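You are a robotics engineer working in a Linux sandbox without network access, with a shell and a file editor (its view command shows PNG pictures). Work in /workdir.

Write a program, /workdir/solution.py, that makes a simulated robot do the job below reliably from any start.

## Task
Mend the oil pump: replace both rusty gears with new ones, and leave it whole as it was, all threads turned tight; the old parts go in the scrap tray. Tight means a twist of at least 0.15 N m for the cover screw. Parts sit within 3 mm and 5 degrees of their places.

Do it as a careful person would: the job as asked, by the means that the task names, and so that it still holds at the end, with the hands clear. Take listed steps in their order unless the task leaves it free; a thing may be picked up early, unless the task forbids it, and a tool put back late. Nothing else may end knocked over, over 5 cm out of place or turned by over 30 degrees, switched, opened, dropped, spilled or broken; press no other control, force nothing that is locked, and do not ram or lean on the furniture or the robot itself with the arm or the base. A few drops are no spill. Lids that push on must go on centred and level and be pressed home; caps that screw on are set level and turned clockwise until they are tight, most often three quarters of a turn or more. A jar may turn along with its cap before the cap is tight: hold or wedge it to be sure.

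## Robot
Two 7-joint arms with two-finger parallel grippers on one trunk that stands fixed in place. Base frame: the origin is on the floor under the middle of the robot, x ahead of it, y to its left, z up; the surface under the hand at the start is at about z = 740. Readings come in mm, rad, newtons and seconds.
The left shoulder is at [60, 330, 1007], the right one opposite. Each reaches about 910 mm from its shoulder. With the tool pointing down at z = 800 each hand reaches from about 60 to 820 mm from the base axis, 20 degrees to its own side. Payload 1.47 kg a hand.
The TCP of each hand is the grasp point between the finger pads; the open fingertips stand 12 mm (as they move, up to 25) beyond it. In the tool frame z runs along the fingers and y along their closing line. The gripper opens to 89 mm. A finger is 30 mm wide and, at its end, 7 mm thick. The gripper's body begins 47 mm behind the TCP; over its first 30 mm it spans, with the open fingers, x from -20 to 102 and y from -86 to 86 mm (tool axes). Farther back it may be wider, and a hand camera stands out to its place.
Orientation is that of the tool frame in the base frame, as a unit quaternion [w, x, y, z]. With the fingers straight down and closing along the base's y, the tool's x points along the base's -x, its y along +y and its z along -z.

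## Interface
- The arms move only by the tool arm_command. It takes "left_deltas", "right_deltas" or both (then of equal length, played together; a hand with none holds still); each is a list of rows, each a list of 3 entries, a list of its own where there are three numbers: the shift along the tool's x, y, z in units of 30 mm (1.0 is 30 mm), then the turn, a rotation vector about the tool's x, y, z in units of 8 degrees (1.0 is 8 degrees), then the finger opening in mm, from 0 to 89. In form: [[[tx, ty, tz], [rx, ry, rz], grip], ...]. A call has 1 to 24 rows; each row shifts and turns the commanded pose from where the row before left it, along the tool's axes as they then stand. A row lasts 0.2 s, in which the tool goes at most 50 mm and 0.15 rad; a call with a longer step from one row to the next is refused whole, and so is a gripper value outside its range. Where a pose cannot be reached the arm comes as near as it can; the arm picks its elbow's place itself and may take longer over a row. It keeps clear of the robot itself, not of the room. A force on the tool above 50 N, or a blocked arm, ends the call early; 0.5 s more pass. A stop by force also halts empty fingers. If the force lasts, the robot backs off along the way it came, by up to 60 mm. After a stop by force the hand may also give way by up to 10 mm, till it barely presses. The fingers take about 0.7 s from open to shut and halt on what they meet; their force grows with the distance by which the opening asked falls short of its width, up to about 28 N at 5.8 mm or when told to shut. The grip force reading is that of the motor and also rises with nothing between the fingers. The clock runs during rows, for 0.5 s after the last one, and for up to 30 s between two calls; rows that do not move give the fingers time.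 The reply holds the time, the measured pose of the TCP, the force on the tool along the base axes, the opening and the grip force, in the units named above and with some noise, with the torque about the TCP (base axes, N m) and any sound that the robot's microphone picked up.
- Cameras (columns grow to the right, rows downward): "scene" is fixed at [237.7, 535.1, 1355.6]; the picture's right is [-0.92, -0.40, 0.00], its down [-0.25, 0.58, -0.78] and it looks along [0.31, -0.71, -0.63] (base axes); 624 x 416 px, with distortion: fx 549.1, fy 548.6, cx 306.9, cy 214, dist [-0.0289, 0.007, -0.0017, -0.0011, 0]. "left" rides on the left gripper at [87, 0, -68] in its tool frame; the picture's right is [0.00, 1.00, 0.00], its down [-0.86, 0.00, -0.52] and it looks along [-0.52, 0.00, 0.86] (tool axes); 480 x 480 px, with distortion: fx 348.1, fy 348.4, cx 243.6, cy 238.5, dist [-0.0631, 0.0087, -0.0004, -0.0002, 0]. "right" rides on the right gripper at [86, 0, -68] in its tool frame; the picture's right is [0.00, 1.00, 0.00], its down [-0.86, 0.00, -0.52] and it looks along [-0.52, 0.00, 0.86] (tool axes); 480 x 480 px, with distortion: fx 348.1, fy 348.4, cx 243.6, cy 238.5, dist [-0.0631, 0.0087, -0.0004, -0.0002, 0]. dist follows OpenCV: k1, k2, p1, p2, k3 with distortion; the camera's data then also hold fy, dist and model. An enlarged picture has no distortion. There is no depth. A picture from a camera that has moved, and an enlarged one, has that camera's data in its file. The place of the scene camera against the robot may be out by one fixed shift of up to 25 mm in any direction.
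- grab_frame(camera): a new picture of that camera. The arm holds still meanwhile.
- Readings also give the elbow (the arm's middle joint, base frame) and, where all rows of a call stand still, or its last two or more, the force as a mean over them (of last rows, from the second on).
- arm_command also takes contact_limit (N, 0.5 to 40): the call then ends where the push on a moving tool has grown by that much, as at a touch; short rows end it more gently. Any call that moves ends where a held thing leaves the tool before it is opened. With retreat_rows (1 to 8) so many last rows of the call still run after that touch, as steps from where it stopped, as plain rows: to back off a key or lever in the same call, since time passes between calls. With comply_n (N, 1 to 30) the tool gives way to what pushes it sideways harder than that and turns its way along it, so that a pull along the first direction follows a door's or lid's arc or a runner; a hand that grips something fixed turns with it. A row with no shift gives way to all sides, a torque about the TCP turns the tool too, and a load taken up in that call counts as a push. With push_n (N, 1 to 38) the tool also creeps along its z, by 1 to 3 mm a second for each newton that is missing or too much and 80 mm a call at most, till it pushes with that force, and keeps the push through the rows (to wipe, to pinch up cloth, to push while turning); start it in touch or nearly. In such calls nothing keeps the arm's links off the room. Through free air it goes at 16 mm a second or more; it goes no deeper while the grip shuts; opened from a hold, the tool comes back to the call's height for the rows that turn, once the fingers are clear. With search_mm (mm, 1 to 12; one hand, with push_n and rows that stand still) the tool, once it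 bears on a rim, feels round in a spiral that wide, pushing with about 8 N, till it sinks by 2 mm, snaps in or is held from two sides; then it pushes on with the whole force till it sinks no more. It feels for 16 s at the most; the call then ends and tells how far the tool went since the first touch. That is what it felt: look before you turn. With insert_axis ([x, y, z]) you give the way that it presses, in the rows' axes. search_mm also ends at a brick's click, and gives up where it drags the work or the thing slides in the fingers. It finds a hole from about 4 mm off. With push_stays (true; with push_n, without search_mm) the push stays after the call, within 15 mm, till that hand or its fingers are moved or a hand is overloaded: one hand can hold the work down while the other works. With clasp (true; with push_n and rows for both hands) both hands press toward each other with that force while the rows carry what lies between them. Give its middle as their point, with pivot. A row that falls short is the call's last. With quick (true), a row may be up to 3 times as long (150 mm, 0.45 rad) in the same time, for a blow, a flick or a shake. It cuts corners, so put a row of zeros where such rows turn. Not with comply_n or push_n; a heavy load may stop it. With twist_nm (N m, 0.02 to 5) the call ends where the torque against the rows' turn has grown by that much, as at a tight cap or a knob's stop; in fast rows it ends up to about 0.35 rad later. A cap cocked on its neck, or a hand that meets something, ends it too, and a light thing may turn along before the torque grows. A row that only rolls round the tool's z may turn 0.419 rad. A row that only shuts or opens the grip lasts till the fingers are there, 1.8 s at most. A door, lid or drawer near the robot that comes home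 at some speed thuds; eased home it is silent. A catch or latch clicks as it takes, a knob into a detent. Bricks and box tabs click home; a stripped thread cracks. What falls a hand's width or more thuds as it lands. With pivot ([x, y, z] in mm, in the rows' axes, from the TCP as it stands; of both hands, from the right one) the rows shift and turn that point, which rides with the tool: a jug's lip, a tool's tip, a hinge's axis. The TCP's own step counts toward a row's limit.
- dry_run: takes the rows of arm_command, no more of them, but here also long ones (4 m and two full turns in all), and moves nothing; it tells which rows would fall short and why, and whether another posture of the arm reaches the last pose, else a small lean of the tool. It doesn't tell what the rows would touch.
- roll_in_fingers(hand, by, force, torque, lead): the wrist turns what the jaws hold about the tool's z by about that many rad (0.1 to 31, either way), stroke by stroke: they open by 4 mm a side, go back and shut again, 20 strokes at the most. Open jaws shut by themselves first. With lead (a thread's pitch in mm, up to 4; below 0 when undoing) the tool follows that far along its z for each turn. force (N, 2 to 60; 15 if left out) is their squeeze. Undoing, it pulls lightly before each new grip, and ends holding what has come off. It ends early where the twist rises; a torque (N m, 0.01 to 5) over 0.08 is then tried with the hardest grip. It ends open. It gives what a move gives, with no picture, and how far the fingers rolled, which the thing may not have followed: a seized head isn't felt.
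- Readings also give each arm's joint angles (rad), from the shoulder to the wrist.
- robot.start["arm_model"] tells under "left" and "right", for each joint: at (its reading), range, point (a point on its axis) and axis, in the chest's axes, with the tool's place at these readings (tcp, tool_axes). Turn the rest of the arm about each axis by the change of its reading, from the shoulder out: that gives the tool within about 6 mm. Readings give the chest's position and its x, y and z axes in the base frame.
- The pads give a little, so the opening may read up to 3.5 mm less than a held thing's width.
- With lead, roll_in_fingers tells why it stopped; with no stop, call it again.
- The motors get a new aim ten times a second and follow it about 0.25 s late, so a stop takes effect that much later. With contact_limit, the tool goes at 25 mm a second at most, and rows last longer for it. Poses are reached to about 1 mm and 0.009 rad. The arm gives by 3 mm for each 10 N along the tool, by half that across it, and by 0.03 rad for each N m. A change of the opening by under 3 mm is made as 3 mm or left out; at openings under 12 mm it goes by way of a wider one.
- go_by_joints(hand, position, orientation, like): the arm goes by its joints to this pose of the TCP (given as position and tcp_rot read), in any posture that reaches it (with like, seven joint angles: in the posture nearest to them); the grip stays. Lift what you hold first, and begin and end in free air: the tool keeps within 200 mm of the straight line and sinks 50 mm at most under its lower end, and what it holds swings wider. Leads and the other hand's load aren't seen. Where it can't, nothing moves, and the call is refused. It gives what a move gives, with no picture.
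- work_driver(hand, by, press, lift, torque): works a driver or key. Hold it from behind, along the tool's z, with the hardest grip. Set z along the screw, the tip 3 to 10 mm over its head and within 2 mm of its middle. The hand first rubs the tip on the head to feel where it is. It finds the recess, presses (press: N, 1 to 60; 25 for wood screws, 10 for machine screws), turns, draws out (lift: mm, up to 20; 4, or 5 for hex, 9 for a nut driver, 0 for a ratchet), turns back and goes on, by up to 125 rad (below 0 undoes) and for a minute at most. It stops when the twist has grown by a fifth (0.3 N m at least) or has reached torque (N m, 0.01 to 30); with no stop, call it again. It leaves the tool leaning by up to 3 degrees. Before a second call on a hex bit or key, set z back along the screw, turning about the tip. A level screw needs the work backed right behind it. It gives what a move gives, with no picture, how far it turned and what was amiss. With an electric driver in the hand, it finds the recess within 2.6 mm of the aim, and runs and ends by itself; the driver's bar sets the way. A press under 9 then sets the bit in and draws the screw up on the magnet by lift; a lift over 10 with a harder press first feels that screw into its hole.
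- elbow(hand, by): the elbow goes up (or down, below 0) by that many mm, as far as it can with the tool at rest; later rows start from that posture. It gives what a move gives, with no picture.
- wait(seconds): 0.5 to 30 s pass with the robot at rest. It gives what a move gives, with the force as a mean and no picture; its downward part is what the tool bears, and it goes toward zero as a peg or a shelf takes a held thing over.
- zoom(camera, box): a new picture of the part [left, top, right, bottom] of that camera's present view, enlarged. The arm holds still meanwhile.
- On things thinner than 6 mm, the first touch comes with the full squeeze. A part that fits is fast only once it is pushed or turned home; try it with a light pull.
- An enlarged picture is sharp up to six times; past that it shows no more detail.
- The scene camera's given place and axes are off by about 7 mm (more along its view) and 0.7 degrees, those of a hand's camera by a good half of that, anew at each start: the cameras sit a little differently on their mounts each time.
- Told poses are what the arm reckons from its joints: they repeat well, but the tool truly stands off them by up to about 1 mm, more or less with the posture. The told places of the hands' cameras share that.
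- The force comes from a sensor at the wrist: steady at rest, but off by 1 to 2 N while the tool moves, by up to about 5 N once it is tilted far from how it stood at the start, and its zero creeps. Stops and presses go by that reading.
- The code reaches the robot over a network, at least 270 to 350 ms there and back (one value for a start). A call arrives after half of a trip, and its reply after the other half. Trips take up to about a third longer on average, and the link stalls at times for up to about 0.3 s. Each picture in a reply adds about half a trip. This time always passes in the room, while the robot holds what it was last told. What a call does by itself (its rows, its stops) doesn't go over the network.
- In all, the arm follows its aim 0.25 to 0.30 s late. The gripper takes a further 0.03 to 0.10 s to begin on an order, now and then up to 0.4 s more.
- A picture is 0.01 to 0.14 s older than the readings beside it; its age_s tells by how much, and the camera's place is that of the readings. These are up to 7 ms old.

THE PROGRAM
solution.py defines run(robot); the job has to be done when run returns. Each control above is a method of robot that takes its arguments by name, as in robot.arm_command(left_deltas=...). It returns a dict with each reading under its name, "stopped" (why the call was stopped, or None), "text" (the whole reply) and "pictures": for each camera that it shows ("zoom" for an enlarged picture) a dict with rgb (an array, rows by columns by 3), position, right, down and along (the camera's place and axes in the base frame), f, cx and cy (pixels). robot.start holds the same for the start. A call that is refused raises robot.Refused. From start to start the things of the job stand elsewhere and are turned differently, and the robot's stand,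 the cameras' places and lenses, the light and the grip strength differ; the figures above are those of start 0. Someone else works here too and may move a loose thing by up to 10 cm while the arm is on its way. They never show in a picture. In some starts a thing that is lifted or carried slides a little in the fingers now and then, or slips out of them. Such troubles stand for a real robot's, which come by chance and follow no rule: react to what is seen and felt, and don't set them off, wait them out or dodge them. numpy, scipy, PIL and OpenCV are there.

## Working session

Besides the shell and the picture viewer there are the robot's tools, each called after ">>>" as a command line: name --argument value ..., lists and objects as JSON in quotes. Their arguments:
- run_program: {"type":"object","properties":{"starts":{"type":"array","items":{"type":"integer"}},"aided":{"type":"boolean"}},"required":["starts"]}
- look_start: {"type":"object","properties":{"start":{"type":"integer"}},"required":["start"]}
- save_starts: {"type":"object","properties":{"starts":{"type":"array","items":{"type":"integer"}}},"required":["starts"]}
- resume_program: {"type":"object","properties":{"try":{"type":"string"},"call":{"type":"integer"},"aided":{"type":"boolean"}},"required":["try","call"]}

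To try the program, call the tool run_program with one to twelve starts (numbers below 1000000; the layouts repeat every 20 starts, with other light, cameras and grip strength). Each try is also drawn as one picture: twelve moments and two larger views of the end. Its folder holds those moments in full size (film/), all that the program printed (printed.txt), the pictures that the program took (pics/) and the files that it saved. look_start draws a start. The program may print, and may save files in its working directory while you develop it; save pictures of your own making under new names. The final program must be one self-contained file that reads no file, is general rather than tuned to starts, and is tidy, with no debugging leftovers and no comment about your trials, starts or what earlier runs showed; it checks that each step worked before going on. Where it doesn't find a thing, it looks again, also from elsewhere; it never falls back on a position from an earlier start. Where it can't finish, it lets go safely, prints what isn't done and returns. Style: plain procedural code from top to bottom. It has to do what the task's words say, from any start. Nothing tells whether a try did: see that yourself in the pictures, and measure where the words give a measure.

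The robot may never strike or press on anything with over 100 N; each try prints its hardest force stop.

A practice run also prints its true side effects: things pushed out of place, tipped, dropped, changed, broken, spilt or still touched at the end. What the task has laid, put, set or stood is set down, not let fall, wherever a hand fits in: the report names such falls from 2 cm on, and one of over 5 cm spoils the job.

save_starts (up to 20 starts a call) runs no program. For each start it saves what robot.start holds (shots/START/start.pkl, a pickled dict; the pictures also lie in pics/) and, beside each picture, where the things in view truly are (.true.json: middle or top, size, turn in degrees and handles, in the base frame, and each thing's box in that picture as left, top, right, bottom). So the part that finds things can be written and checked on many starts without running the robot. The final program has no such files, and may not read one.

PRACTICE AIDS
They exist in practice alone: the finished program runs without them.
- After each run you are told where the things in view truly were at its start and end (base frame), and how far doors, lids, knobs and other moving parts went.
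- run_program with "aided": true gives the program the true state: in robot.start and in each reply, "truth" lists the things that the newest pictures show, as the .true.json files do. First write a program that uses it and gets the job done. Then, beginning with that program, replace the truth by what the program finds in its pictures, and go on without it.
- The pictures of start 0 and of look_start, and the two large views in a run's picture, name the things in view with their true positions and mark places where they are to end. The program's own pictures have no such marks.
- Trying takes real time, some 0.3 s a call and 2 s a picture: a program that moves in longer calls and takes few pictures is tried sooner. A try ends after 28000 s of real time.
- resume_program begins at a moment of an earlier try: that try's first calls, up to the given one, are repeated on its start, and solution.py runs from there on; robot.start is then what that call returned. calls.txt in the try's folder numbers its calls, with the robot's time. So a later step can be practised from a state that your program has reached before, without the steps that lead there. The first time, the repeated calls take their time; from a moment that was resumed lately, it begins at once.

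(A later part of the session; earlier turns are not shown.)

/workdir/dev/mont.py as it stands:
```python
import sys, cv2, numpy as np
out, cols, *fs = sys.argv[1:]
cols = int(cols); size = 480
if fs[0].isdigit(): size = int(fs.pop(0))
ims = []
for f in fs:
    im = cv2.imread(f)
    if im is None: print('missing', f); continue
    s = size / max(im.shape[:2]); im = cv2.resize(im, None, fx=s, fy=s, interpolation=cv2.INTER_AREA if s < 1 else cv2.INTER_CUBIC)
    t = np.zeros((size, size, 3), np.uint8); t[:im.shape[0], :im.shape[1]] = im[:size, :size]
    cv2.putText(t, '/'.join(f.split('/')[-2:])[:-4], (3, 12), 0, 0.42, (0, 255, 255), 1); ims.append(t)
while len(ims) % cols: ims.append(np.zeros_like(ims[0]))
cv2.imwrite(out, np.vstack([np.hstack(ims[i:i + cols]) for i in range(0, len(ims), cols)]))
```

View /workdir/v/a.png

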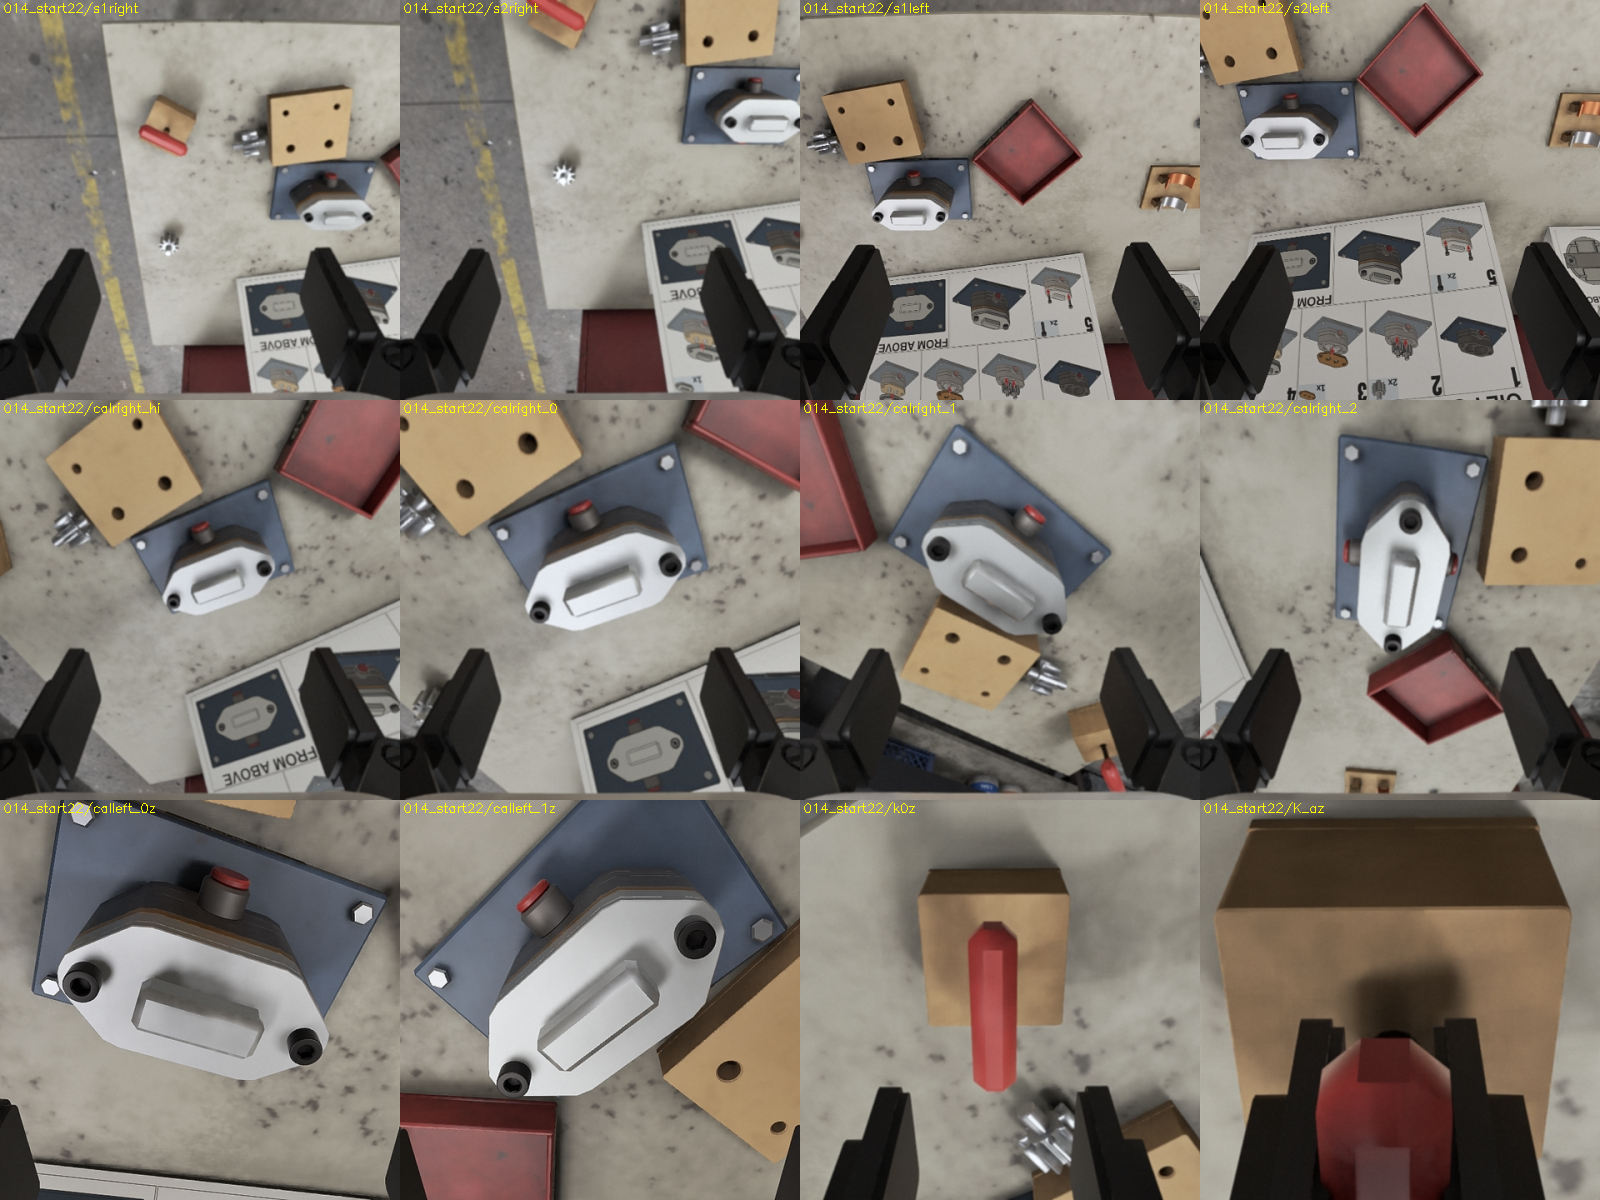

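>>> run_program --starts '[24,25,26,27,28,29,30,31,32,33,35,38]' --aided true

```text
start 24: the program ran to its end; ended at 118 s after 87 calls; force stops 0; side effects: none; picture: runs/015_start24/film.png
truly, at the start (base frame, mm): new gear middle [453.0, 45.0, 764.0], turned -66.0 degrees; new gear middle [526.0, -76.0, 757.0], turned -91.0 degrees; wear plate middle [550.0, 80.0, 799.0], turned -90.0 degrees; pump cover middle [550.0, 80.0, 817.0], turned -90.0 degrees; cover screw middle [550.0, 124.0, 806.0], turned -90.0 degrees; cover screw middle [550.0, 36.0, 806.0], turned -90.0 degrees; scrap tray top [467.0, 259.0, 744.0], turned -119.0 degrees; hex key middle [409.0, -63.0, 788.0], turned -102.0 degrees; key block middle [409.0, -63.0, 760.0], turned -102.0 degrees; scrap tray middle [467.0, 259.0, 755.0], turned -119.0 degrees; gear block middle [609.0, -91.0, 755.0], turned -89.0 degrees; rod flange nut middle [440.0, 510.0, 746.0], turned -73.0 degrees; copper bearing shell middle [528.0, 490.0, 760.0], turned 180.0 degrees; silver bearing shell middle [572.0, 490.0, 760.0], turned 180.0 degrees
truly, at the end (base frame, mm): new gear middle [379.0, 89.0, 757.0], turned -115.0 degrees; new gear middle [526.0, -76.0, 757.0], turned -91.0 degrees; wear plate middle [550.0, 80.0, 799.0], turned -90.0 degrees; pump cover middle [550.0, 80.0, 817.0], turned -90.0 degrees; cover screw middle [550.0, 124.0, 806.0], turned -90.0 degrees; scrap tray top [467.0, 259.0, 744.0], turned -119.0 degrees; hex key middle [410.0, -62.0, 788.0], turned -102.0 degrees; key block middle [410.0, -62.0, 760.0], turned -102.0 degrees; gear block middle [609.0, -91.0, 755.0], turned -89.0 degrees; leaflet middle [859.0, 20.0, 873.0], turned -93.0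 degrees; scrap tray middle [467.0, 259.0, 755.0], turned -119.0 degrees; silver bearing shell middle [572.0, 490.0, 760.0], turned 180.0 degrees; shell board middle [550.0, 525.0, 751.0], turned -180.0 degrees
K gripped t 43.4 w 15.5 rel ([0.6, 0.4, 26.7], 0, 1)
K lifted t 45.6 w 15.5 rel ([0.7, 0.5, 26.7], 0, 1)
K carried t 49.9 w 15.5 rel ([0.6, 0.5, 26.3], 0, 1)
K back t 52.5 w 15.5 rel ([0.2, -0.3, 27.2], 0, 1)
key in t 57.0 p [409.5, -62.9, 814.6] rv [0.1, 0.1, -101.8] F [0.4, 0.5, 0.4] T [-0.09, 0.0, -0.01] w 15.5 gf 28.0 stop stopped in row 1 (left hand): the force on the tool changed by as much as was asked; the c
MOVED gear late [453.  45. 764.] [379.0, 89.0, 757.0] 90 104.3
real 334.13372588157654

start 25: the program ran to its end; ended at 125 s after 82 calls; force stops 0; side effects: none; picture: runs/015_start25/film.png
truly, at the start (base frame, mm): new gear middle [649.0, -112.0, 758.0], turned 168.0 degrees; new gear middle [542.0, -20.0, 758.0], turned 27.0 degrees; wear plate middle [650.0, -20.0, 799.0], turned -90.0 degrees; pump cover middle [650.0, -20.0, 817.0], turned -90.0 degrees; cover screw middle [650.0, 24.0, 806.0], turned -90.0 degrees; cover screw middle [650.0, -64.0, 806.0], turned -90.0 degrees; scrap tray top [584.0, 143.0, 744.0], turned -125.0 degrees; hex key middle [565.0, -202.0, 788.0], turned -103.0 degrees; key block middle [565.0, -202.0, 760.0], turned -103.0 degrees; scrap tray middle [584.0, 143.0, 755.0], turned -125.0 degrees; gear block middle [684.0, -200.0, 755.0], turned -71.0 degrees
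truly, at the end (base frame, mm): new gear middle [649.0, -112.0, 758.0], turned 168.0 degrees; new gear middle [542.0, -20.0, 758.0], turned 27.0 degrees; wear plate middle [650.0, -20.0, 799.0], turned -90.0 degrees; pump cover middle [650.0, -20.0, 817.0], turned -90.0 degrees; cover screw middle [650.0, 24.0, 806.0], turned -90.0 degrees; cover screw middle [650.0, -64.0, 806.0], turned -90.0 degrees; scrap tray top [584.0, 143.0, 744.0], turned -125.0 degrees; hex key middle [565.0, -202.0, 788.0], turned -103.0 degrees; key block middle [565.0, -202.0, 760.0], turned -103.0 degrees; scrap tray middle [584.0, 143.0, 755.0], turned -125.0 degrees; gear block middle [684.0, -200.0, 755.0], turned -71.0 degrees; leaflet middle [916.0, -93.0, 873.0], turned -74.0 degrees; rod flange nut middle [540.0, 470.0, 746.0], turned -90.0 degrees
K gripped t 77.2 w 15.7 rel ([0.5, -0.1, 26.7], -180, 0)
K lifted t 79.8 w 15.7 rel ([-0.2, -0.1, 26.8], -180, 0)
K carried t 84.8 w 15.7 rel ([-0.0, 0.3, 26.9], -180, 0)
K back t 88.5 w 15.7 rel ([-0.1, 0.5, 27.1], -180, 0)
key in t 93.9 p [564.9, -202.1, 814.6] rv [0.0, 0.0, 77.0] F [0.1, 0.0, 0.5] T [0.0, -0.01, 0.0] w 15.7 gf 20.6 stop stopped in row 1 (right hand): the force on the tool changed by as much as was asked; the 
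real 317.08683919906616

start 26: the program ran to its end; ended at 146 s after 103 calls; force stops 0; side effects: none; picture: runs/015_start26/film.png
truly, at the start (base frame, mm): new gear middle [732.0, -345.0, 764.0], turned -171.0 degrees; new gear middle [532.0, -41.0, 758.0], turned 31.0 degrees; wear plate middle [650.0, -70.0, 799.0], turned -90.0 degrees; pump cover middle [650.0, -70.0, 817.0], turned -90.0 degrees; cover screw middle [650.0, -26.0, 806.0], turned -90.0 degrees; cover screw middle [650.0, -114.0, 806.0], turned -90.0 degrees; scrap tray top [665.0, 124.0, 744.0], turned -88.0 degrees; hex key middle [541.0, -185.0, 788.0], turned -90.0 degrees; scrap tray middle [665.0, 124.0, 755.0], turned -88.0 degrees; key block middle [541.0, -185.0, 760.0], turned -90.0 degrees; rod flange nut middle [540.0, 360.0, 746.0], turned -73.0 degrees; copper bearing shell middle [628.0, 340.0, 760.0], turned 180.0 degrees; silver bearing shell middle [672.0, 340.0, 760.0], turned 180.0 degrees; rod flange nut middle [540.0, 420.0, 746.0], turned -90.0 degrees; gear block middle [640.0, -245.0, 755.0], turned -90.0 degrees; shell board middle [650.0, 375.0, 751.0], turned -180.0 degrees
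truly, at the end (base frame, mm): new gear middle [732.0, -345.0, 764.0], turned -171.0 degrees; new gear middle [532.0, -41.0, 758.0], turned 31.0 degrees; wear plate middle [650.0, -70.0, 799.0], turned -90.0 degrees; pump cover middle [650.0, -70.0, 817.0], turned -90.0 degrees; cover screw middle [650.0, -26.0, 806.0], turned -90.0 degrees; cover screw middle [650.0, -114.0, 806.0], turned -90.0 degrees; scrap tray top [665.0, 124.0, 744.0], turned -88.0 degrees; hex key middle [540.0, -184.0, 788.0], turned -90.0 degrees; key block middle [540.0, -184.0, 760.0], turned -90.0 degrees; gear block middle [640.0, -245.0, 755.0], turned -90.0 degrees; scrap tray middle [665.0, 124.0, 755.0], turned -88.0 degrees; leaflet middle [939.0, 11.0, 873.0], turned -94.0 degrees; copper bearing shell middle [628.0, 340.0, 760.0], turned 180.0 degrees; silver bearing shell middle [672.0, 340.0, 760.0], turned 180.0 degrees
K gripped t 72.6 w 15.5 rel ([-0.7, 1.0, 27.2], -180, 1)
K lifted t 75.1 w 15.5 rel ([-0.8, -0.1, 27.3], -180, 1)
K carried t 79.7 w 15.5 rel ([-0.3, -0.4, 26.5], -180, 1)
K back t 83.2 w 15.5 rel ([-0.6, -0.2, 27.0], -180, 1)
key in t 88.5 p [541.3, -185.3, 815.1] rv [-0.1, 0.0, 89.8] F [0.3, 0.1, 0.7] T [-0.01, -0.02, 0.01] w 15.5 gf 27.9 stop stopped in row 1 (right hand): the force on the tool changed by as much as was asked; the 
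G0 gripped t 117.1 w 12.0 rel ([0.4, -0.4, 35.7], -151, 1)
G0 lifted t 119.6 w 12.0 rel ([0.7, -0.3, 36.1], -151, 1)
G0 carried t 124.9 w 12.0 rel ([-0.9, -2.3, 35.8], -151, 1)
G0 back t 128.8 w 12.0 rel ([-0.0, -0.8, 36.7], -151, 1)
real 400.42036485671997

start 27: the program ran to its end; ended at 154 s after 103 calls; force stops 0; side effects: none; picture: runs/015_start27/film.png
truly, at the start (base frame, mm): new gear middle [634.0, -312.0, 757.0], turned 85.0 degrees; new gear middle [683.0, -144.0, 764.0], turned -164.0 degrees; wear plate middle [600.0, -20.0, 799.0], turned -90.0 degrees; pump cover middle [600.0, -20.0, 817.0], turned -90.0 degrees; cover screw middle [600.0, 24.0, 806.0], turned -90.0 degrees; cover screw middle [600.0, -64.0, 806.0], turned -90.0 degrees; scrap tray top [500.0, 162.0, 744.0], turned -55.0 degrees; hex key middle [437.0, -229.0, 788.0], turned -86.0 degrees; key block middle [437.0, -229.0, 760.0], turned -86.0 degrees; scrap tray middle [500.0, 162.0, 755.0], turned -55.0 degrees; gear block middle [576.0, -225.0, 755.0], turned -115.0 degrees; rod flange nut middle [490.0, 410.0, 746.0], turned -73.0 degrees; copper bearing shell middle [578.0, 390.0, 760.0], turned 180.0 degrees; silver bearing shell middle [622.0, 390.0, 760.0], turned 180.0 degrees; shell board middle [600.0, 425.0, 751.0], turned -180.0 degrees
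truly, at the end (base frame, mm): new gear middle [634.0, -312.0, 757.0], turned 85.0 degrees; new gear middle [684.0, -144.0, 764.0], turned -164.0 degrees; wear plate middle [600.0, -20.0, 799.0], turned -90.0 degrees; pump cover middle [600.0, -20.0, 817.0], turned -90.0 degrees; cover screw middle [600.0, 24.0, 806.0], turned -90.0 degrees; cover screw middle [600.0, -64.0, 806.0], turned -90.0 degrees; scrap tray top [500.0, 162.0, 744.0], turned -55.0 degrees; gear block middle [576.0, -225.0, 755.0], turned -115.0 degrees; leaflet middle [857.0, -44.0, 873.0], turned -94.0 degrees; hex key middle [438.0, -229.0, 788.0], turned -86.0 degrees; key block middle [438.0, -229.0, 760.0], turned -85.0 degrees; scrap tray middle [500.0, 162.0, 755.0], turned -55.0 degrees; copper bearing shell middle [578.0, 390.0, 760.0], turned 180.0 degrees
K gripped t 76.4 w 15.6 rel ([0.3, 0.4, 26.9], -180, 1)
K lifted t 79.1 w 15.6 rel ([-0.4, -0.0, 27.1], -180, 1)
K carried t 85.8 w 15.6 rel ([0.1, 0.8, 27.8], -180, 1)
K back t 89.8 w 15.6 rel ([-0.4, -0.2, 27.2], -180, 0)
key in t 94.6 p [437.4, -228.5, 814.9] rv [-0.1, 0.1, 94.0] F [0.1, -0.3, 0.9] T [0.04, 0.0, 0.0] w 15.6 gf 27.9 stop stopped in row 1 (right hand): the force on the tool changed by as much as was asked; the 
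G1 gripped t 136.1 w 12.0 rel ([-0.5, 0.7, 35.9], -144, 0)
G1 lifted t 138.8 w 12.0 rel ([-0.8, 1.2, 35.2], -144, 0)
G1 carried t 144.3 w 12.0 rel ([-0.9, 0.6, 35.0], -144, 0)
G1 back t 147.1 w 12.0 rel ([-1.4, -0.4, 35.1], -144, 0)
real 421.51740527153015

start 28: the program ran to its end; ended at 195 s after 125 calls; force stops 0; side effects: none; picture: runs/015_start28/film.png
truly, at the start (base frame, mm): new gear middle [688.0, -145.0, 764.0], turned -126.0 degrees; new gear middle [539.0, -268.0, 764.0], turned 143.0 degrees; wear plate middle [600.0, -20.0, 799.0], turned -90.0 degrees; pump cover middle [600.0, -20.0, 817.0], turned -90.0 degrees; cover screw middle [600.0, 24.0, 806.0], turned -90.0 degrees; cover screw middle [600.0, -64.0, 806.0], turned -90.0 degrees; scrap tray top [558.0, 162.0, 744.0], turned -79.0 degrees; hex key middle [438.0, -142.0, 788.0], turned -65.0 degrees; key block middle [438.0, -142.0, 760.0], turned -65.0 degrees; scrap tray middle [558.0, 162.0, 755.0], turned -79.0 degrees; gear block middle [611.0, -249.0, 755.0], turned -94.0 degrees
truly, at the end (base frame, mm): new gear middle [688.0, -145.0, 764.0], turned -123.0 degrees; new gear middle [539.0, -268.0, 764.0], turned 143.0 degrees; wear plate middle [600.0, -20.0, 799.0], turned -90.0 degrees; pump cover middle [600.0, -20.0, 817.0], turned -90.0 degrees; cover screw middle [600.0, 24.0, 806.0], turned -90.0 degrees; cover screw middle [600.0, -64.0, 806.0], turned -90.0 degrees; scrap tray top [558.0, 162.0, 744.0], turned -79.0 degrees; gear block middle [611.0, -249.0, 755.0], turned -94.0 degrees; hex key middle [441.0, -147.0, 788.0], turned -66.0 degrees; key block middle [441.0, -146.0, 760.0], turned -64.0 degrees; rod flange nut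 middle [490.0, 410.0, 746.0], turned -73.0 degrees; rod flange nut middle [490.0, 470.0, 746.0], turned -90.0 degrees; copper bearing shell middle [578.0, 390.0, 760.0], turned 180.0 degrees; scrap tray middle [558.0, 162.0, 755.0], turned -79.0 degrees
K gripped t 74.2 w 15.6 rel ([0.7, -0.2, 27.9], -180, 0)
K lifted t 76.7 w 15.6 rel ([1.0, -0.6, 27.0], -180, 0)
K carried t 81.2 w 15.6 rel ([1.7, 0.3, 27.6], -180, 0)
K back t 85.0 w 15.6 rel ([1.3, 0.7, 27.5], -180, 0)
key in t 88.8 p [437.8, -142.1, 849.2] rv [-0.3, 0.0, 115.1] F [-0.1, -0.3, -0.4] T [0.06, 0.0, 0.01] w 15.6 gf 20.2 stop stopped in row 1 (right hand): the force on the tool changed by as much as was asked; the 
key search t 108.2 p [439.9, -145.2, 815.2] rv [-0.5, -0.5, 114.2] F [1.4, 2.4, 7.0] T [0.09, 0.0, 0.0] w 15.6 gf 19.6 stop 
G0 gripped t 139.3 w 12.0 rel ([0.2, -0.4, 36.1], -106, 0)
G0 lifted t 141.8 w 12.0 rel ([0.3, 0.3, 36.2], -106, 0)
G0 carried t 146.8 w 12.0 rel ([-0.6, -0.4, 39.8], -104, 1)
G0 back t 149.5 w 12.0 rel ([-0.5, -0.8, 39.6], -104, 1)
G1 gripped t 176.3 w 12.0 rel ([-0.8, 0.3, 36.6], 163, 1)
G1 lifted t 178.8 w 12.0 rel ([-1.0, 0.7, 37.1], 163, 1)
G1 carried t 183.8 w 12.0 rel ([-1.3, -0.4, 36.5], 163, 1)
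G1 back t 187.7 w 12.0 rel ([-1.0, -0.2, 37.2], 163, 1)
real 520.253998041153

start 29: the program ran to its end; ended at 147 s after 102 calls; force stops 0; side effects: none; picture: runs/015_start29/film.png
truly, at the start (base frame, mm): new gear middle [697.0, 48.0, 764.0], turned 51.0 degrees; new gear middle [683.0, -62.0, 764.0], turned -125.0 degrees; wear plate middle [600.0, 30.0, 799.0], turned -90.0 degrees; pump cover middle [600.0, 30.0, 817.0], turned -90.0 degrees; cover screw middle [600.0, 74.0, 806.0], turned -90.0 degrees; cover screw middle [600.0, -14.0, 806.0], turned -90.0 degrees; scrap tray top [524.0, 257.0, 744.0], turned -100.0 degrees; hex key middle [418.0, -149.0, 788.0], turned -118.0 degrees; key block middle [418.0, -149.0, 760.0], turned -118.0 degrees; gear block middle [590.0, -145.0, 755.0], turned -90.0 degrees; scrap tray middle [524.0, 257.0, 755.0], turned -100.0 degrees; rod flange nut middle [490.0, 460.0, 746.0], turned -73.0 degrees; copper bearing shell middle [578.0, 440.0, 760.0], turned 180.0 degrees
truly, at the end (base frame, mm): new gear middle [697.0, 48.0, 764.0], turned 51.0 degrees; new gear middle [684.0, -62.0, 764.0], turned -125.0 degrees; wear plate middle [600.0, 30.0, 799.0], turned -90.0 degrees; pump cover middle [600.0, 30.0, 817.0], turned -90.0 degrees; cover screw middle [600.0, 74.0, 806.0], turned -90.0 degrees; cover screw middle [600.0, -14.0, 806.0], turned -90.0 degrees; scrap tray top [524.0, 257.0, 744.0], turned -100.0 degrees; gear block middle [590.0, -145.0, 755.0], turned -90.0 degrees; leaflet middle [881.0, 130.0, 873.0], turned -88.0 degrees; hex key middle [417.0, -149.0, 788.0], turned -118.0 degrees; key block middle [417.0, -149.0, 760.0], turned -118.0 degrees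; scrap tray middle [524.0, 257.0, 755.0], turned -100.0 degrees; copper bearing shell middle [578.0, 440.0, 760.0], turned 180.0 degrees
K gripped t 47.7 w 15.5 rel ([-0.8, 0.6, 27.7], 0, 1)
K lifted t 50.4 w 15.5 rel ([0.2, 0.9, 26.6], 0, 1)
K carried t 55.3 w 15.5 rel ([0.5, -0.2, 27.1], 0, 1)
K back t 58.5 w 15.5 rel ([-1.4, 0.2, 28.0], 0, 1)
key in t 63.3 p [417.4, -148.8, 815.6] rv [-0.3, 0.1, -118.2] F [0.5, 0.0, 0.7] T [0.02, 0.02, 0.0] w 15.5 gf 28.0 stop stopped in row 1 (left hand): the force on the tool changed by as much as was asked; the c
G1 gripped t 128.1 w 12.0 rel ([0.1, 0.0, 36.3], -105, 1)
G1 lifted t 131.5 w 12.0 rel ([0.1, 0.0, 36.6], -105, 1)
G1 carried t 137.6 w 12.0 rel ([-0.1, 0.7, 37.0], -105, 1)
G1 back t 140.5 w 12.0 rel ([0.7, 0.8, 36.9], -105, 0)
real 368.5632290840149

start 30: the program ran to its end; ended at 173 s after 124 calls; force stops 0; side effects: none; picture: runs/015_start30/film.png
truly, at the start (base frame, mm): new gear middle [629.0, -396.0, 764.0], turned -104.0 degrees; new gear middle [700.0, -294.0, 764.0], turned -23.0 degrees; wear plate middle [600.0, -120.0, 799.0], turned -90.0 degrees; pump cover middle [600.0, -120.0, 817.0], turned -90.0 degrees; cover screw middle [600.0, -76.0, 806.0], turned -90.0 degrees; cover screw middle [600.0, -164.0, 806.0], turned -90.0 degrees; scrap tray top [679.0, 31.0, 744.0], turned -84.0 degrees; hex key middle [443.0, -379.0, 788.0], turned -114.0 degrees; key block middle [443.0, -379.0, 760.0], turned -114.0 degrees; gear block middle [590.0, -295.0, 755.0], turned -90.0 degrees; rod flange nut middle [490.0, 310.0, 746.0], turned -73.0 degrees; copper bearing shell middle [578.0, 290.0, 760.0], turned 180.0 degrees; silver bearing shell middle [622.0, 290.0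, 760.0], turned 180.0 degrees; scrap tray middle [679.0, 31.0, 755.0], turned -84.0 degrees; rod flange nut middle [490.0, 370.0, 746.0], turned -90.0 degrees; shell board middle [600.0, 325.0, 751.0], turned -180.0 degrees
truly, at the end (base frame, mm): new gear middle [629.0, -396.0, 764.0], turned -101.0 degrees; new gear middle [700.0, -294.0, 764.0], turned -23.0 degrees; wear plate middle [600.0, -120.0, 799.0], turned -90.0 degrees; pump cover middle [600.0, -120.0, 817.0], turned -90.0 degrees; cover screw middle [600.0, -76.0, 806.0], turned -90.0 degrees; cover screw middle [600.0, -164.0, 806.0], turned -90.0 degrees; scrap tray top [679.0, 31.0, 744.0], turned -84.0 degrees; gear block middle [590.0, -295.0, 755.0], turned -90.0 degrees; hex key middle [444.0, -379.0, 788.0], turned -114.0 degrees; leaflet middle [887.0, -71.0, 873.0], turned -92.0 degrees; key block middle [444.0, -378.0, 760.0], turned -114.0 degrees; scrap tray middle [679.0, 31.0, 755.0], turned -84.0 degrees
K gripped t 74.2 w 15.6 rel ([0.1, -0.5, 26.6], -180, 1)
K lifted t 76.6 w 15.6 rel ([0.0, 0.1, 27.3], -180, 1)
K carried t 82.3 w 15.6 rel ([-0.5, 0.2, 30.0], -180, 0)
K back t 86.4 w 15.6 rel ([-0.8, -0.8, 30.0], -180, 0)
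key in t 90.9 p [443.0, -379.1, 817.6] rv [0.0, 0.1, 66.2] F [-0.3, 0.2, 1.3] T [0.01, 0.0, -0.01] w 15.6 gf 28.5 stop stopped in row 1 (right hand): the force on the tool changed by as much as was asked; the 
G0 gripped t 118.8 w 12.0 rel ([-0.3, 0.6, 36.6], -84, 1)
G0 lifted t 121.3 w 12.0 rel ([-1.3, 0.9, 36.3], -83, 1)
G0 carried t 126.6 w 11.6 rel ([-0.1, -0.0, 42.2], -80, 0)
G0 back t 129.8 w 11.6 rel ([-0.1, -0.9, 41.5], -81, 0)
G1 gripped t 155.8 w 12.0 rel ([0.6, -0.3, 36.0], -3, 1)
G1 lifted t 158.4 w 12.0 rel ([0.9, 0.4, 36.0], -3, 0)
G1 carried t 163.7 w 12.0 rel ([-0.4, 0.0, 35.5], -3, 0)
G1 back t 166.6 w 12.0 rel ([-0.3, -2.1, 35.7], -3, 0)
real 407.31698870658875

start 31: the program ran to its end; ended at 123 s after 81 calls; force stops 0; side effects: none; picture: runs/015_start31/film.png
truly, at the start (base frame, mm): new gear middle [757.0, 0.0, 764.0], turned -151.0 degrees; new gear middle [538.0, -23.0, 758.0], turned 146.0 degrees; wear plate middle [650.0, 30.0, 799.0], turned -90.0 degrees; pump cover middle [650.0, 30.0, 817.0], turned -90.0 degrees; cover screw middle [650.0, 74.0, 806.0], turned -90.0 degrees; cover screw middle [650.0, -14.0, 806.0], turned -90.0 degrees; scrap tray top [724.0, 236.0, 744.0], turned -93.0 degrees; hex key middle [511.0, -151.0, 788.0], turned -118.0 degrees; key block middle [511.0, -151.0, 760.0], turned -118.0 degrees; rod flange nut middle [540.0, 460.0, 746.0], turned -73.0 degrees; scrap tray middle [724.0, 236.0, 755.0], turned -93.0 degrees; copper bearing shell middle [628.0, 440.0, 760.0], turned 180.0 degrees; gear block middle [640.0, -145.0, 755.0], turned -90.0 degrees; silver bearing shell middle [672.0, 440.0, 760.0], turned 180.0 degrees
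truly, at the end (base frame, mm): new gear middle [757.0, 0.0, 764.0], turned -151.0 degrees; new gear middle [538.0, -23.0, 758.0], turned 146.0 degrees; wear plate middle [650.0, 30.0, 799.0], turned -90.0 degrees; pump cover middle [650.0, 30.0, 817.0], turned -90.0 degrees; cover screw middle [650.0, 74.0, 806.0], turned -90.0 degrees; cover screw middle [650.0, -14.0, 806.0], turned -90.0 degrees; scrap tray top [724.0, 236.0, 744.0], turned -93.0 degrees; hex key middle [510.0, -151.0, 788.0], turned -118.0 degrees; key block middle [510.0, -151.0, 760.0], turned -118.0 degrees; gear block middle [640.0, -145.0, 755.0], turned -90.0 degrees; scrap tray middle [724.0, 236.0, 755.0], turned -93.0 degrees; leaflet middle [960.0, 12.0, 873.0], turned -96.0 degrees
K gripped t 47.8 w 15.5 rel ([-0.3, -0.5, 26.8], 0, 1)
K lifted t 50.4 w 15.5 rel ([-0.4, 0.5, 26.0], 0, 1)
K carried t 55.4 w 15.5 rel ([-0.4, 0.0, 26.0], 0, 1)
K back t 58.7 w 15.5 rel ([-0.1, 0.0, 26.6], 0, 1)
key in t 63.6 p [510.7, -151.1, 814.7] rv [-0.0, -0.0, -117.7] F [0.3, 0.0, 0.4] T [0.01, 0.0, 0.0] w 15.5 gf 28.0 stop stopped in row 1 (left hand): the force on the tool changed by as much as was asked; the c
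real 307.46556782722473

start 32: the program ran to its end; ended at 169 s after 123 calls; force stops 0; side effects: none; picture: runs/015_start32/film.png
truly, at the start (base frame, mm): new gear middle [584.0, 78.0, 764.0], turned 119.0 degrees; new gear middle [579.0, 9.0, 764.0], turned -105.0 degrees; wear plate middle [500.0, 80.0, 799.0], turned -90.0 degrees; pump cover middle [500.0, 80.0, 817.0], turned -90.0 degrees; cover screw middle [500.0, 124.0, 806.0], turned -90.0 degrees; cover screw middle [500.0, 36.0, 806.0], turned -90.0 degrees; scrap tray top [575.0, 230.0, 744.0], turned -82.0 degrees; hex key middle [353.0, -40.0, 788.0], turned -128.0 degrees; gear block middle [490.0, -95.0, 755.0], turned -90.0 degrees; key block middle [353.0, -40.0, 760.0], turned -128.0 degrees; scrap tray middle [575.0, 230.0, 755.0], turned -82.0 degrees; leaflet middle [791.0, 9.0, 873.0], turned -83.0 degrees; copper bearing shell middle [478.0, 490.0, 760.0], turned 180.0 degrees; silver bearing shell middle [522.0, 490.0, 760.0], turned 180.0 degrees; rod flange nut middle [390.0, 510.0, 746.0], turned -73.0 degrees; shell board middle [500.0, 525.0, 751.0], turned -180.0 degrees
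truly, at the end (base frame, mm): new gear middle [584.0, 78.0, 764.0], turned 119.0 degrees; new gear middle [579.0, 9.0, 764.0], turned -105.0 degrees; wear plate middle [500.0, 80.0, 799.0], turned -90.0 degrees; pump cover middle [500.0, 80.0, 817.0], turned -90.0 degrees; cover screw middle [500.0, 124.0, 806.0], turned -90.0 degrees; cover screw middle [500.0, 36.0, 806.0], turned -90.0 degrees; gear block middle [490.0, -95.0, 755.0], turned -90.0 degrees; leaflet middle [791.0, 9.0, 873.0], turned -83.0 degrees; hex key middle [353.0, -40.0, 788.0], turned -128.0 degrees; scrap tray middle [575.0, 230.0, 755.0], turned -82.0 degrees; key block middle [353.0, -40.0, 760.0], turned -128.0 degrees; rod flange nut middle [390.0, 510.0, 746.0], turned -73.0 degrees; rod flange nut middle [390.0, 570.0, 746.0], turned -90.0 degrees
K gripped t 44.2 w 15.7 rel ([-0.3, 0.1, 26.8], 0, 0)
K lifted t 46.7 w 15.7 rel ([0.1, -0.2, 26.8], 0, 0)
K carried t 51.2 w 15.7 rel ([0.5, -0.0, 26.7], 0, 0)
K back t 54.2 w 15.7 rel ([0.4, -0.0, 27.1], 0, 0)
key in t 58.8 p [353.1, -40.2, 814.9] rv [-0.1, -0.0, -128.0] F [-0.1, -0.4, 0.6] T [0.03, 0.01, 0.0] w 15.7 gf 25.8 stop stopped in row 1 (left hand): the force on the tool changed by as much as was asked; the c
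G0 gripped t 115.2 w 12.2 rel ([-0.3, 0.3, 35.1], 139, 0)
G0 lifted t 117.8 w 12.2 rel ([-0.8, -0.3, 36.0], 139, 0)
G0 carried t 122.7 w 12.2 rel ([-0.0, -0.6, 36.3], 139, 0)
G0 back t 125.0 w 12.2 rel ([-0.2, -0.6, 36.4], 139, 0)
G1 gripped t 151.4 w 12.2 rel ([-0.1, 0.4, 36.0], -85, 0)
G1 lifted t 154.3 w 12.2 rel ([-0.7, -0.4, 36.7], -85, 0)
G1 carried t 159.1 w 12.2 rel ([0.3, 0.1, 36.2], -85, 0)
G1 back t 161.8 w 12.2 rel ([0.0, 0.2, 36.7], -85, 0)
real 444.3007447719574

start 33: the program ran to its end; ended at 125 s after 87 calls; force stops 0; side effects: none; picture: runs/015_start33/film.png
truly, at the start (base frame, mm): new gear middle [702.0, -276.0, 764.0], turned -156.0 degrees; new gear middle [482.0, -95.0, 758.0], turned 37.0 degrees; wear plate middle [600.0, -70.0, 799.0], turned -90.0 degrees; pump cover middle [600.0, -70.0, 817.0], turned -90.0 degrees; cover screw middle [600.0, -26.0, 806.0], turned -90.0 degrees; cover screw middle [600.0, -114.0, 806.0], turned -90.0 degrees; scrap tray top [533.0, 115.0, 744.0], turned -104.0 degrees; hex key middle [413.0, -312.0, 788.0], turned -89.0 degrees; key block middle [413.0, -312.0, 760.0], turned -89.0 degrees; gear block middle [590.0, -245.0, 755.0], turned -90.0 degrees; scrap tray middle [533.0, 115.0, 755.0], turned -104.0 degrees; rod flange nut middle [490.0, 360.0, 746.0], turned -73.0 degrees; copper bearing shell middle [578.0, 340.0, 760.0], turned 180.0 degrees
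truly, at the end (base frame, mm): new gear middle [695.0, -221.0, 757.0], turned 180.0 degrees; new gear middle [482.0, -95.0, 758.0], turned 37.0 degrees; wear plate middle [600.0, -70.0, 799.0], turned -90.0 degrees; pump cover middle [600.0, -70.0, 817.0], turned -90.0 degrees; cover screw middle [600.0, -26.0, 806.0], turned -90.0 degrees; cover screw middle [600.0, -114.0, 806.0], turned -90.0 degrees; scrap tray top [533.0, 115.0, 744.0], turned -104.0 degrees; hex key middle [413.0, -313.0, 788.0], turned -89.0 degrees; gear block middle [590.0, -245.0, 755.0], turned -90.0 degrees; key block middle [413.0, -313.0, 760.0], turned -89.0 degrees; scrap tray middle [533.0, 115.0, 755.0], turned -104.0 degrees; leaflet middle [841.0, 45.0, 873.0], turned -79.0 degrees
K gripped t 73.4 w 15.7 rel ([1.7, 0.7, 26.5], -180, 1)
K lifted t 75.8 w 15.7 rel ([0.5, 0.5, 27.2], -180, 1)
K carried t 80.7 w 15.7 rel ([2.4, 0.0, 26.5], -180, 1)
K back t 84.0 w 15.7 rel ([0.6, -0.3, 26.4], -180, 1)
key in t 88.6 p [413.2, -311.6, 814.6] rv [-0.1, 0.1, 91.1] F [-0.6, 0.1, 1.0] T [0.03, -0.1, 0.0] w 15.7 gf 26.3 stop stopped in row 1 (right hand): the force on the tool changed by as much as was asked; the 
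MOVED gear late [ 702. -276.  764.] [695.0, -221.0, 757.0] 90 111.8
real 341.1387777328491

start 35: the program ran to its end; ended at 120 s after 82 calls; force stops 0; side effects: none; picture: runs/015_start35/film.png
truly, at the start (base frame, mm): new gear middle [747.0, -223.0, 764.0], turned 90.0 degrees; new gear middle [742.0, -100.0, 758.0], turned 99.0 degrees; wear plate middle [650.0, 30.0, 799.0], turned -90.0 degrees; pump cover middle [650.0, 30.0, 817.0], turned -90.0 degrees; cover screw middle [650.0, 74.0, 806.0], turned -90.0 degrees; cover screw middle [650.0, -14.0, 806.0], turned -90.0 degrees; scrap tray top [698.0, 214.0, 744.0], turned -61.0 degrees; hex key middle [503.0, -83.0, 788.0], turned -93.0 degrees; key block middle [503.0, -83.0, 760.0], turned -93.0 degrees; scrap tray middle [698.0, 214.0, 755.0], turned -61.0 degrees; rod flange nut middle [540.0, 460.0, 746.0], turned -73.0 degrees; gear block middle [660.0, -125.0, 755.0], turned -84.0 degrees; copper bearing shell middle [628.0, 440.0, 760.0], turned 180.0 degrees
truly, at the end (base frame, mm): new gear middle [747.0, -223.0, 764.0], turned 90.0 degrees; new gear middle [742.0, -100.0, 758.0], turned 99.0 degrees; wear plate middle [650.0, 30.0, 799.0], turned -90.0 degrees; pump cover middle [650.0, 30.0, 817.0], turned -90.0 degrees; gear block middle [660.0, -125.0, 755.0], turned -84.0 degrees; hex key middle [504.0, -83.0, 788.0], turned -93.0 degrees; leaflet middle [910.0, 13.0, 873.0], turned -85.0 degrees; key block middle [503.0, -83.0, 760.0], turned -93.0 degrees; scrap tray middle [698.0, 214.0, 755.0], turned -61.0 degrees; rod flange nut middle [540.0, 460.0, 746.0], turned -73.0 degrees; rod flange nut middle [540.0, 520.0, 746.0], turned -90.0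 degrees
K gripped t 48.8 w 15.6 rel ([-0.1, -0.0, 26.8], 0, 0)
K lifted t 51.2 w 15.6 rel ([-0.6, -0.2, 27.1], 0, 1)
K carried t 55.5 w 15.6 rel ([-0.8, -0.2, 27.0], 0, 0)
K back t 59.0 w 15.6 rel ([-0.2, 0.4, 27.3], 0, 0)
key in t 64.3 p [503.6, -83.4, 815.0] rv [-0.0, -0.0, -93.0] F [-0.4, -0.4, 0.4] T [0.02, -0.03, 0.0] w 15.6 gf 27.8 stop stopped in row 1 (left hand): the force on the tool changed by as much as was asked; the c
real 324.4559442996979

start 38: the program crashed; ended at 67 s after 39 calls; force stops 0; side effects: none; picture: runs/015_start38/film.png
truly, at the start (base frame, mm): new gear middle [511.0, -178.0, 761.0], turned 10.0 degrees; new gear middle [471.0, -348.0, 758.0], turned 152.0 degrees; wear plate middle [550.0, -70.0, 799.0], turned -90.0 degrees; pump cover middle [550.0, -70.0, 817.0], turned -90.0 degrees; cover screw middle [550.0, -26.0, 806.0], turned -90.0 degrees; cover screw middle [550.0, -114.0, 806.0], turned -90.0 degrees; scrap tray top [486.0, 70.0, 744.0], turned -75.0 degrees; gear block middle [534.0, -264.0, 755.0], turned -117.0 degrees; key block middle [367.0, -283.0, 760.0], turned -79.0 degrees; leaflet middle [796.0, -109.0, 873.0], turned -97.0 degrees; scrap tray middle [486.0, 70.0, 755.0], turned -75.0 degrees; rod flange nut middle [440.0, 360.0, 746.0], turned -73.0 degrees; copper bearing shell middle [528.0, 340.0, 760.0], turned 180.0 degrees; silver bearing shell middle [572.0, 340.0, 760.0], turned 180.0 degrees; rod flange nut middle [440.0, 420.0, 746.0], turned -90.0 degrees
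truly, at the end (base frame, mm): new gear middle [511.0, -178.0, 761.0], turned 10.0 degrees; new gear middle [471.0, -348.0, 758.0], turned 152.0 degrees; wear plate middle [550.0, -70.0, 799.0], turned -90.0 degrees; pump cover middle [550.0, -70.0, 817.0], turned -90.0 degrees; cover screw middle [550.0, -26.0, 806.0], turned -90.0 degrees; cover screw middle [550.0, -114.0, 806.0], turned -90.0 degrees; scrap tray top [486.0, 70.0, 744.0], turned -75.0 degrees; scrap tray middle [486.0, 70.0, 755.0], turned -75.0 degrees; gear block middle [534.0, -264.0, 755.0], turned -117.0 degrees; leaflet middle [796.0, -109.0, 873.0], turned -97.0 degrees; hex key middle [367.0, -283.0, 788.0], turned -79.0 degrees; key block middle [367.0, -283.0, 760.0], turned -79.0 degrees; rod flange nut middle [440.0, 360.0, 746.0], turned -73.0 degrees; copper bearing shell middle [528.0, 340.0, 760.0], turned 180.0 degrees; shell board middle [550.0, 375.0, 751.0], turned -180.0 degrees; silver bearing shell middle [572.0, 340.0, 760.0], turned 180.0 degrees
Traceback (most recent call last):
  File "solution.py", line 186, in run
    if ph == 'right': key(h)
                      ~~~^^^
  File "solution.py", line 203, in key
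    k = truth('hex key')[0]; K = np.array(k['centre']); ky = fit_yaw(h, K, k['yaw'], 180)
        ~~~~~~~~~~~~~~~~^^^
IndexError: list index out of range
```

```bash
cd /workdir
python dev/mont.py v/a.png 6 270 runs/015_start{24,25,26,27,35}/g[01]_[012]z.png
```

```text
(no output)
```

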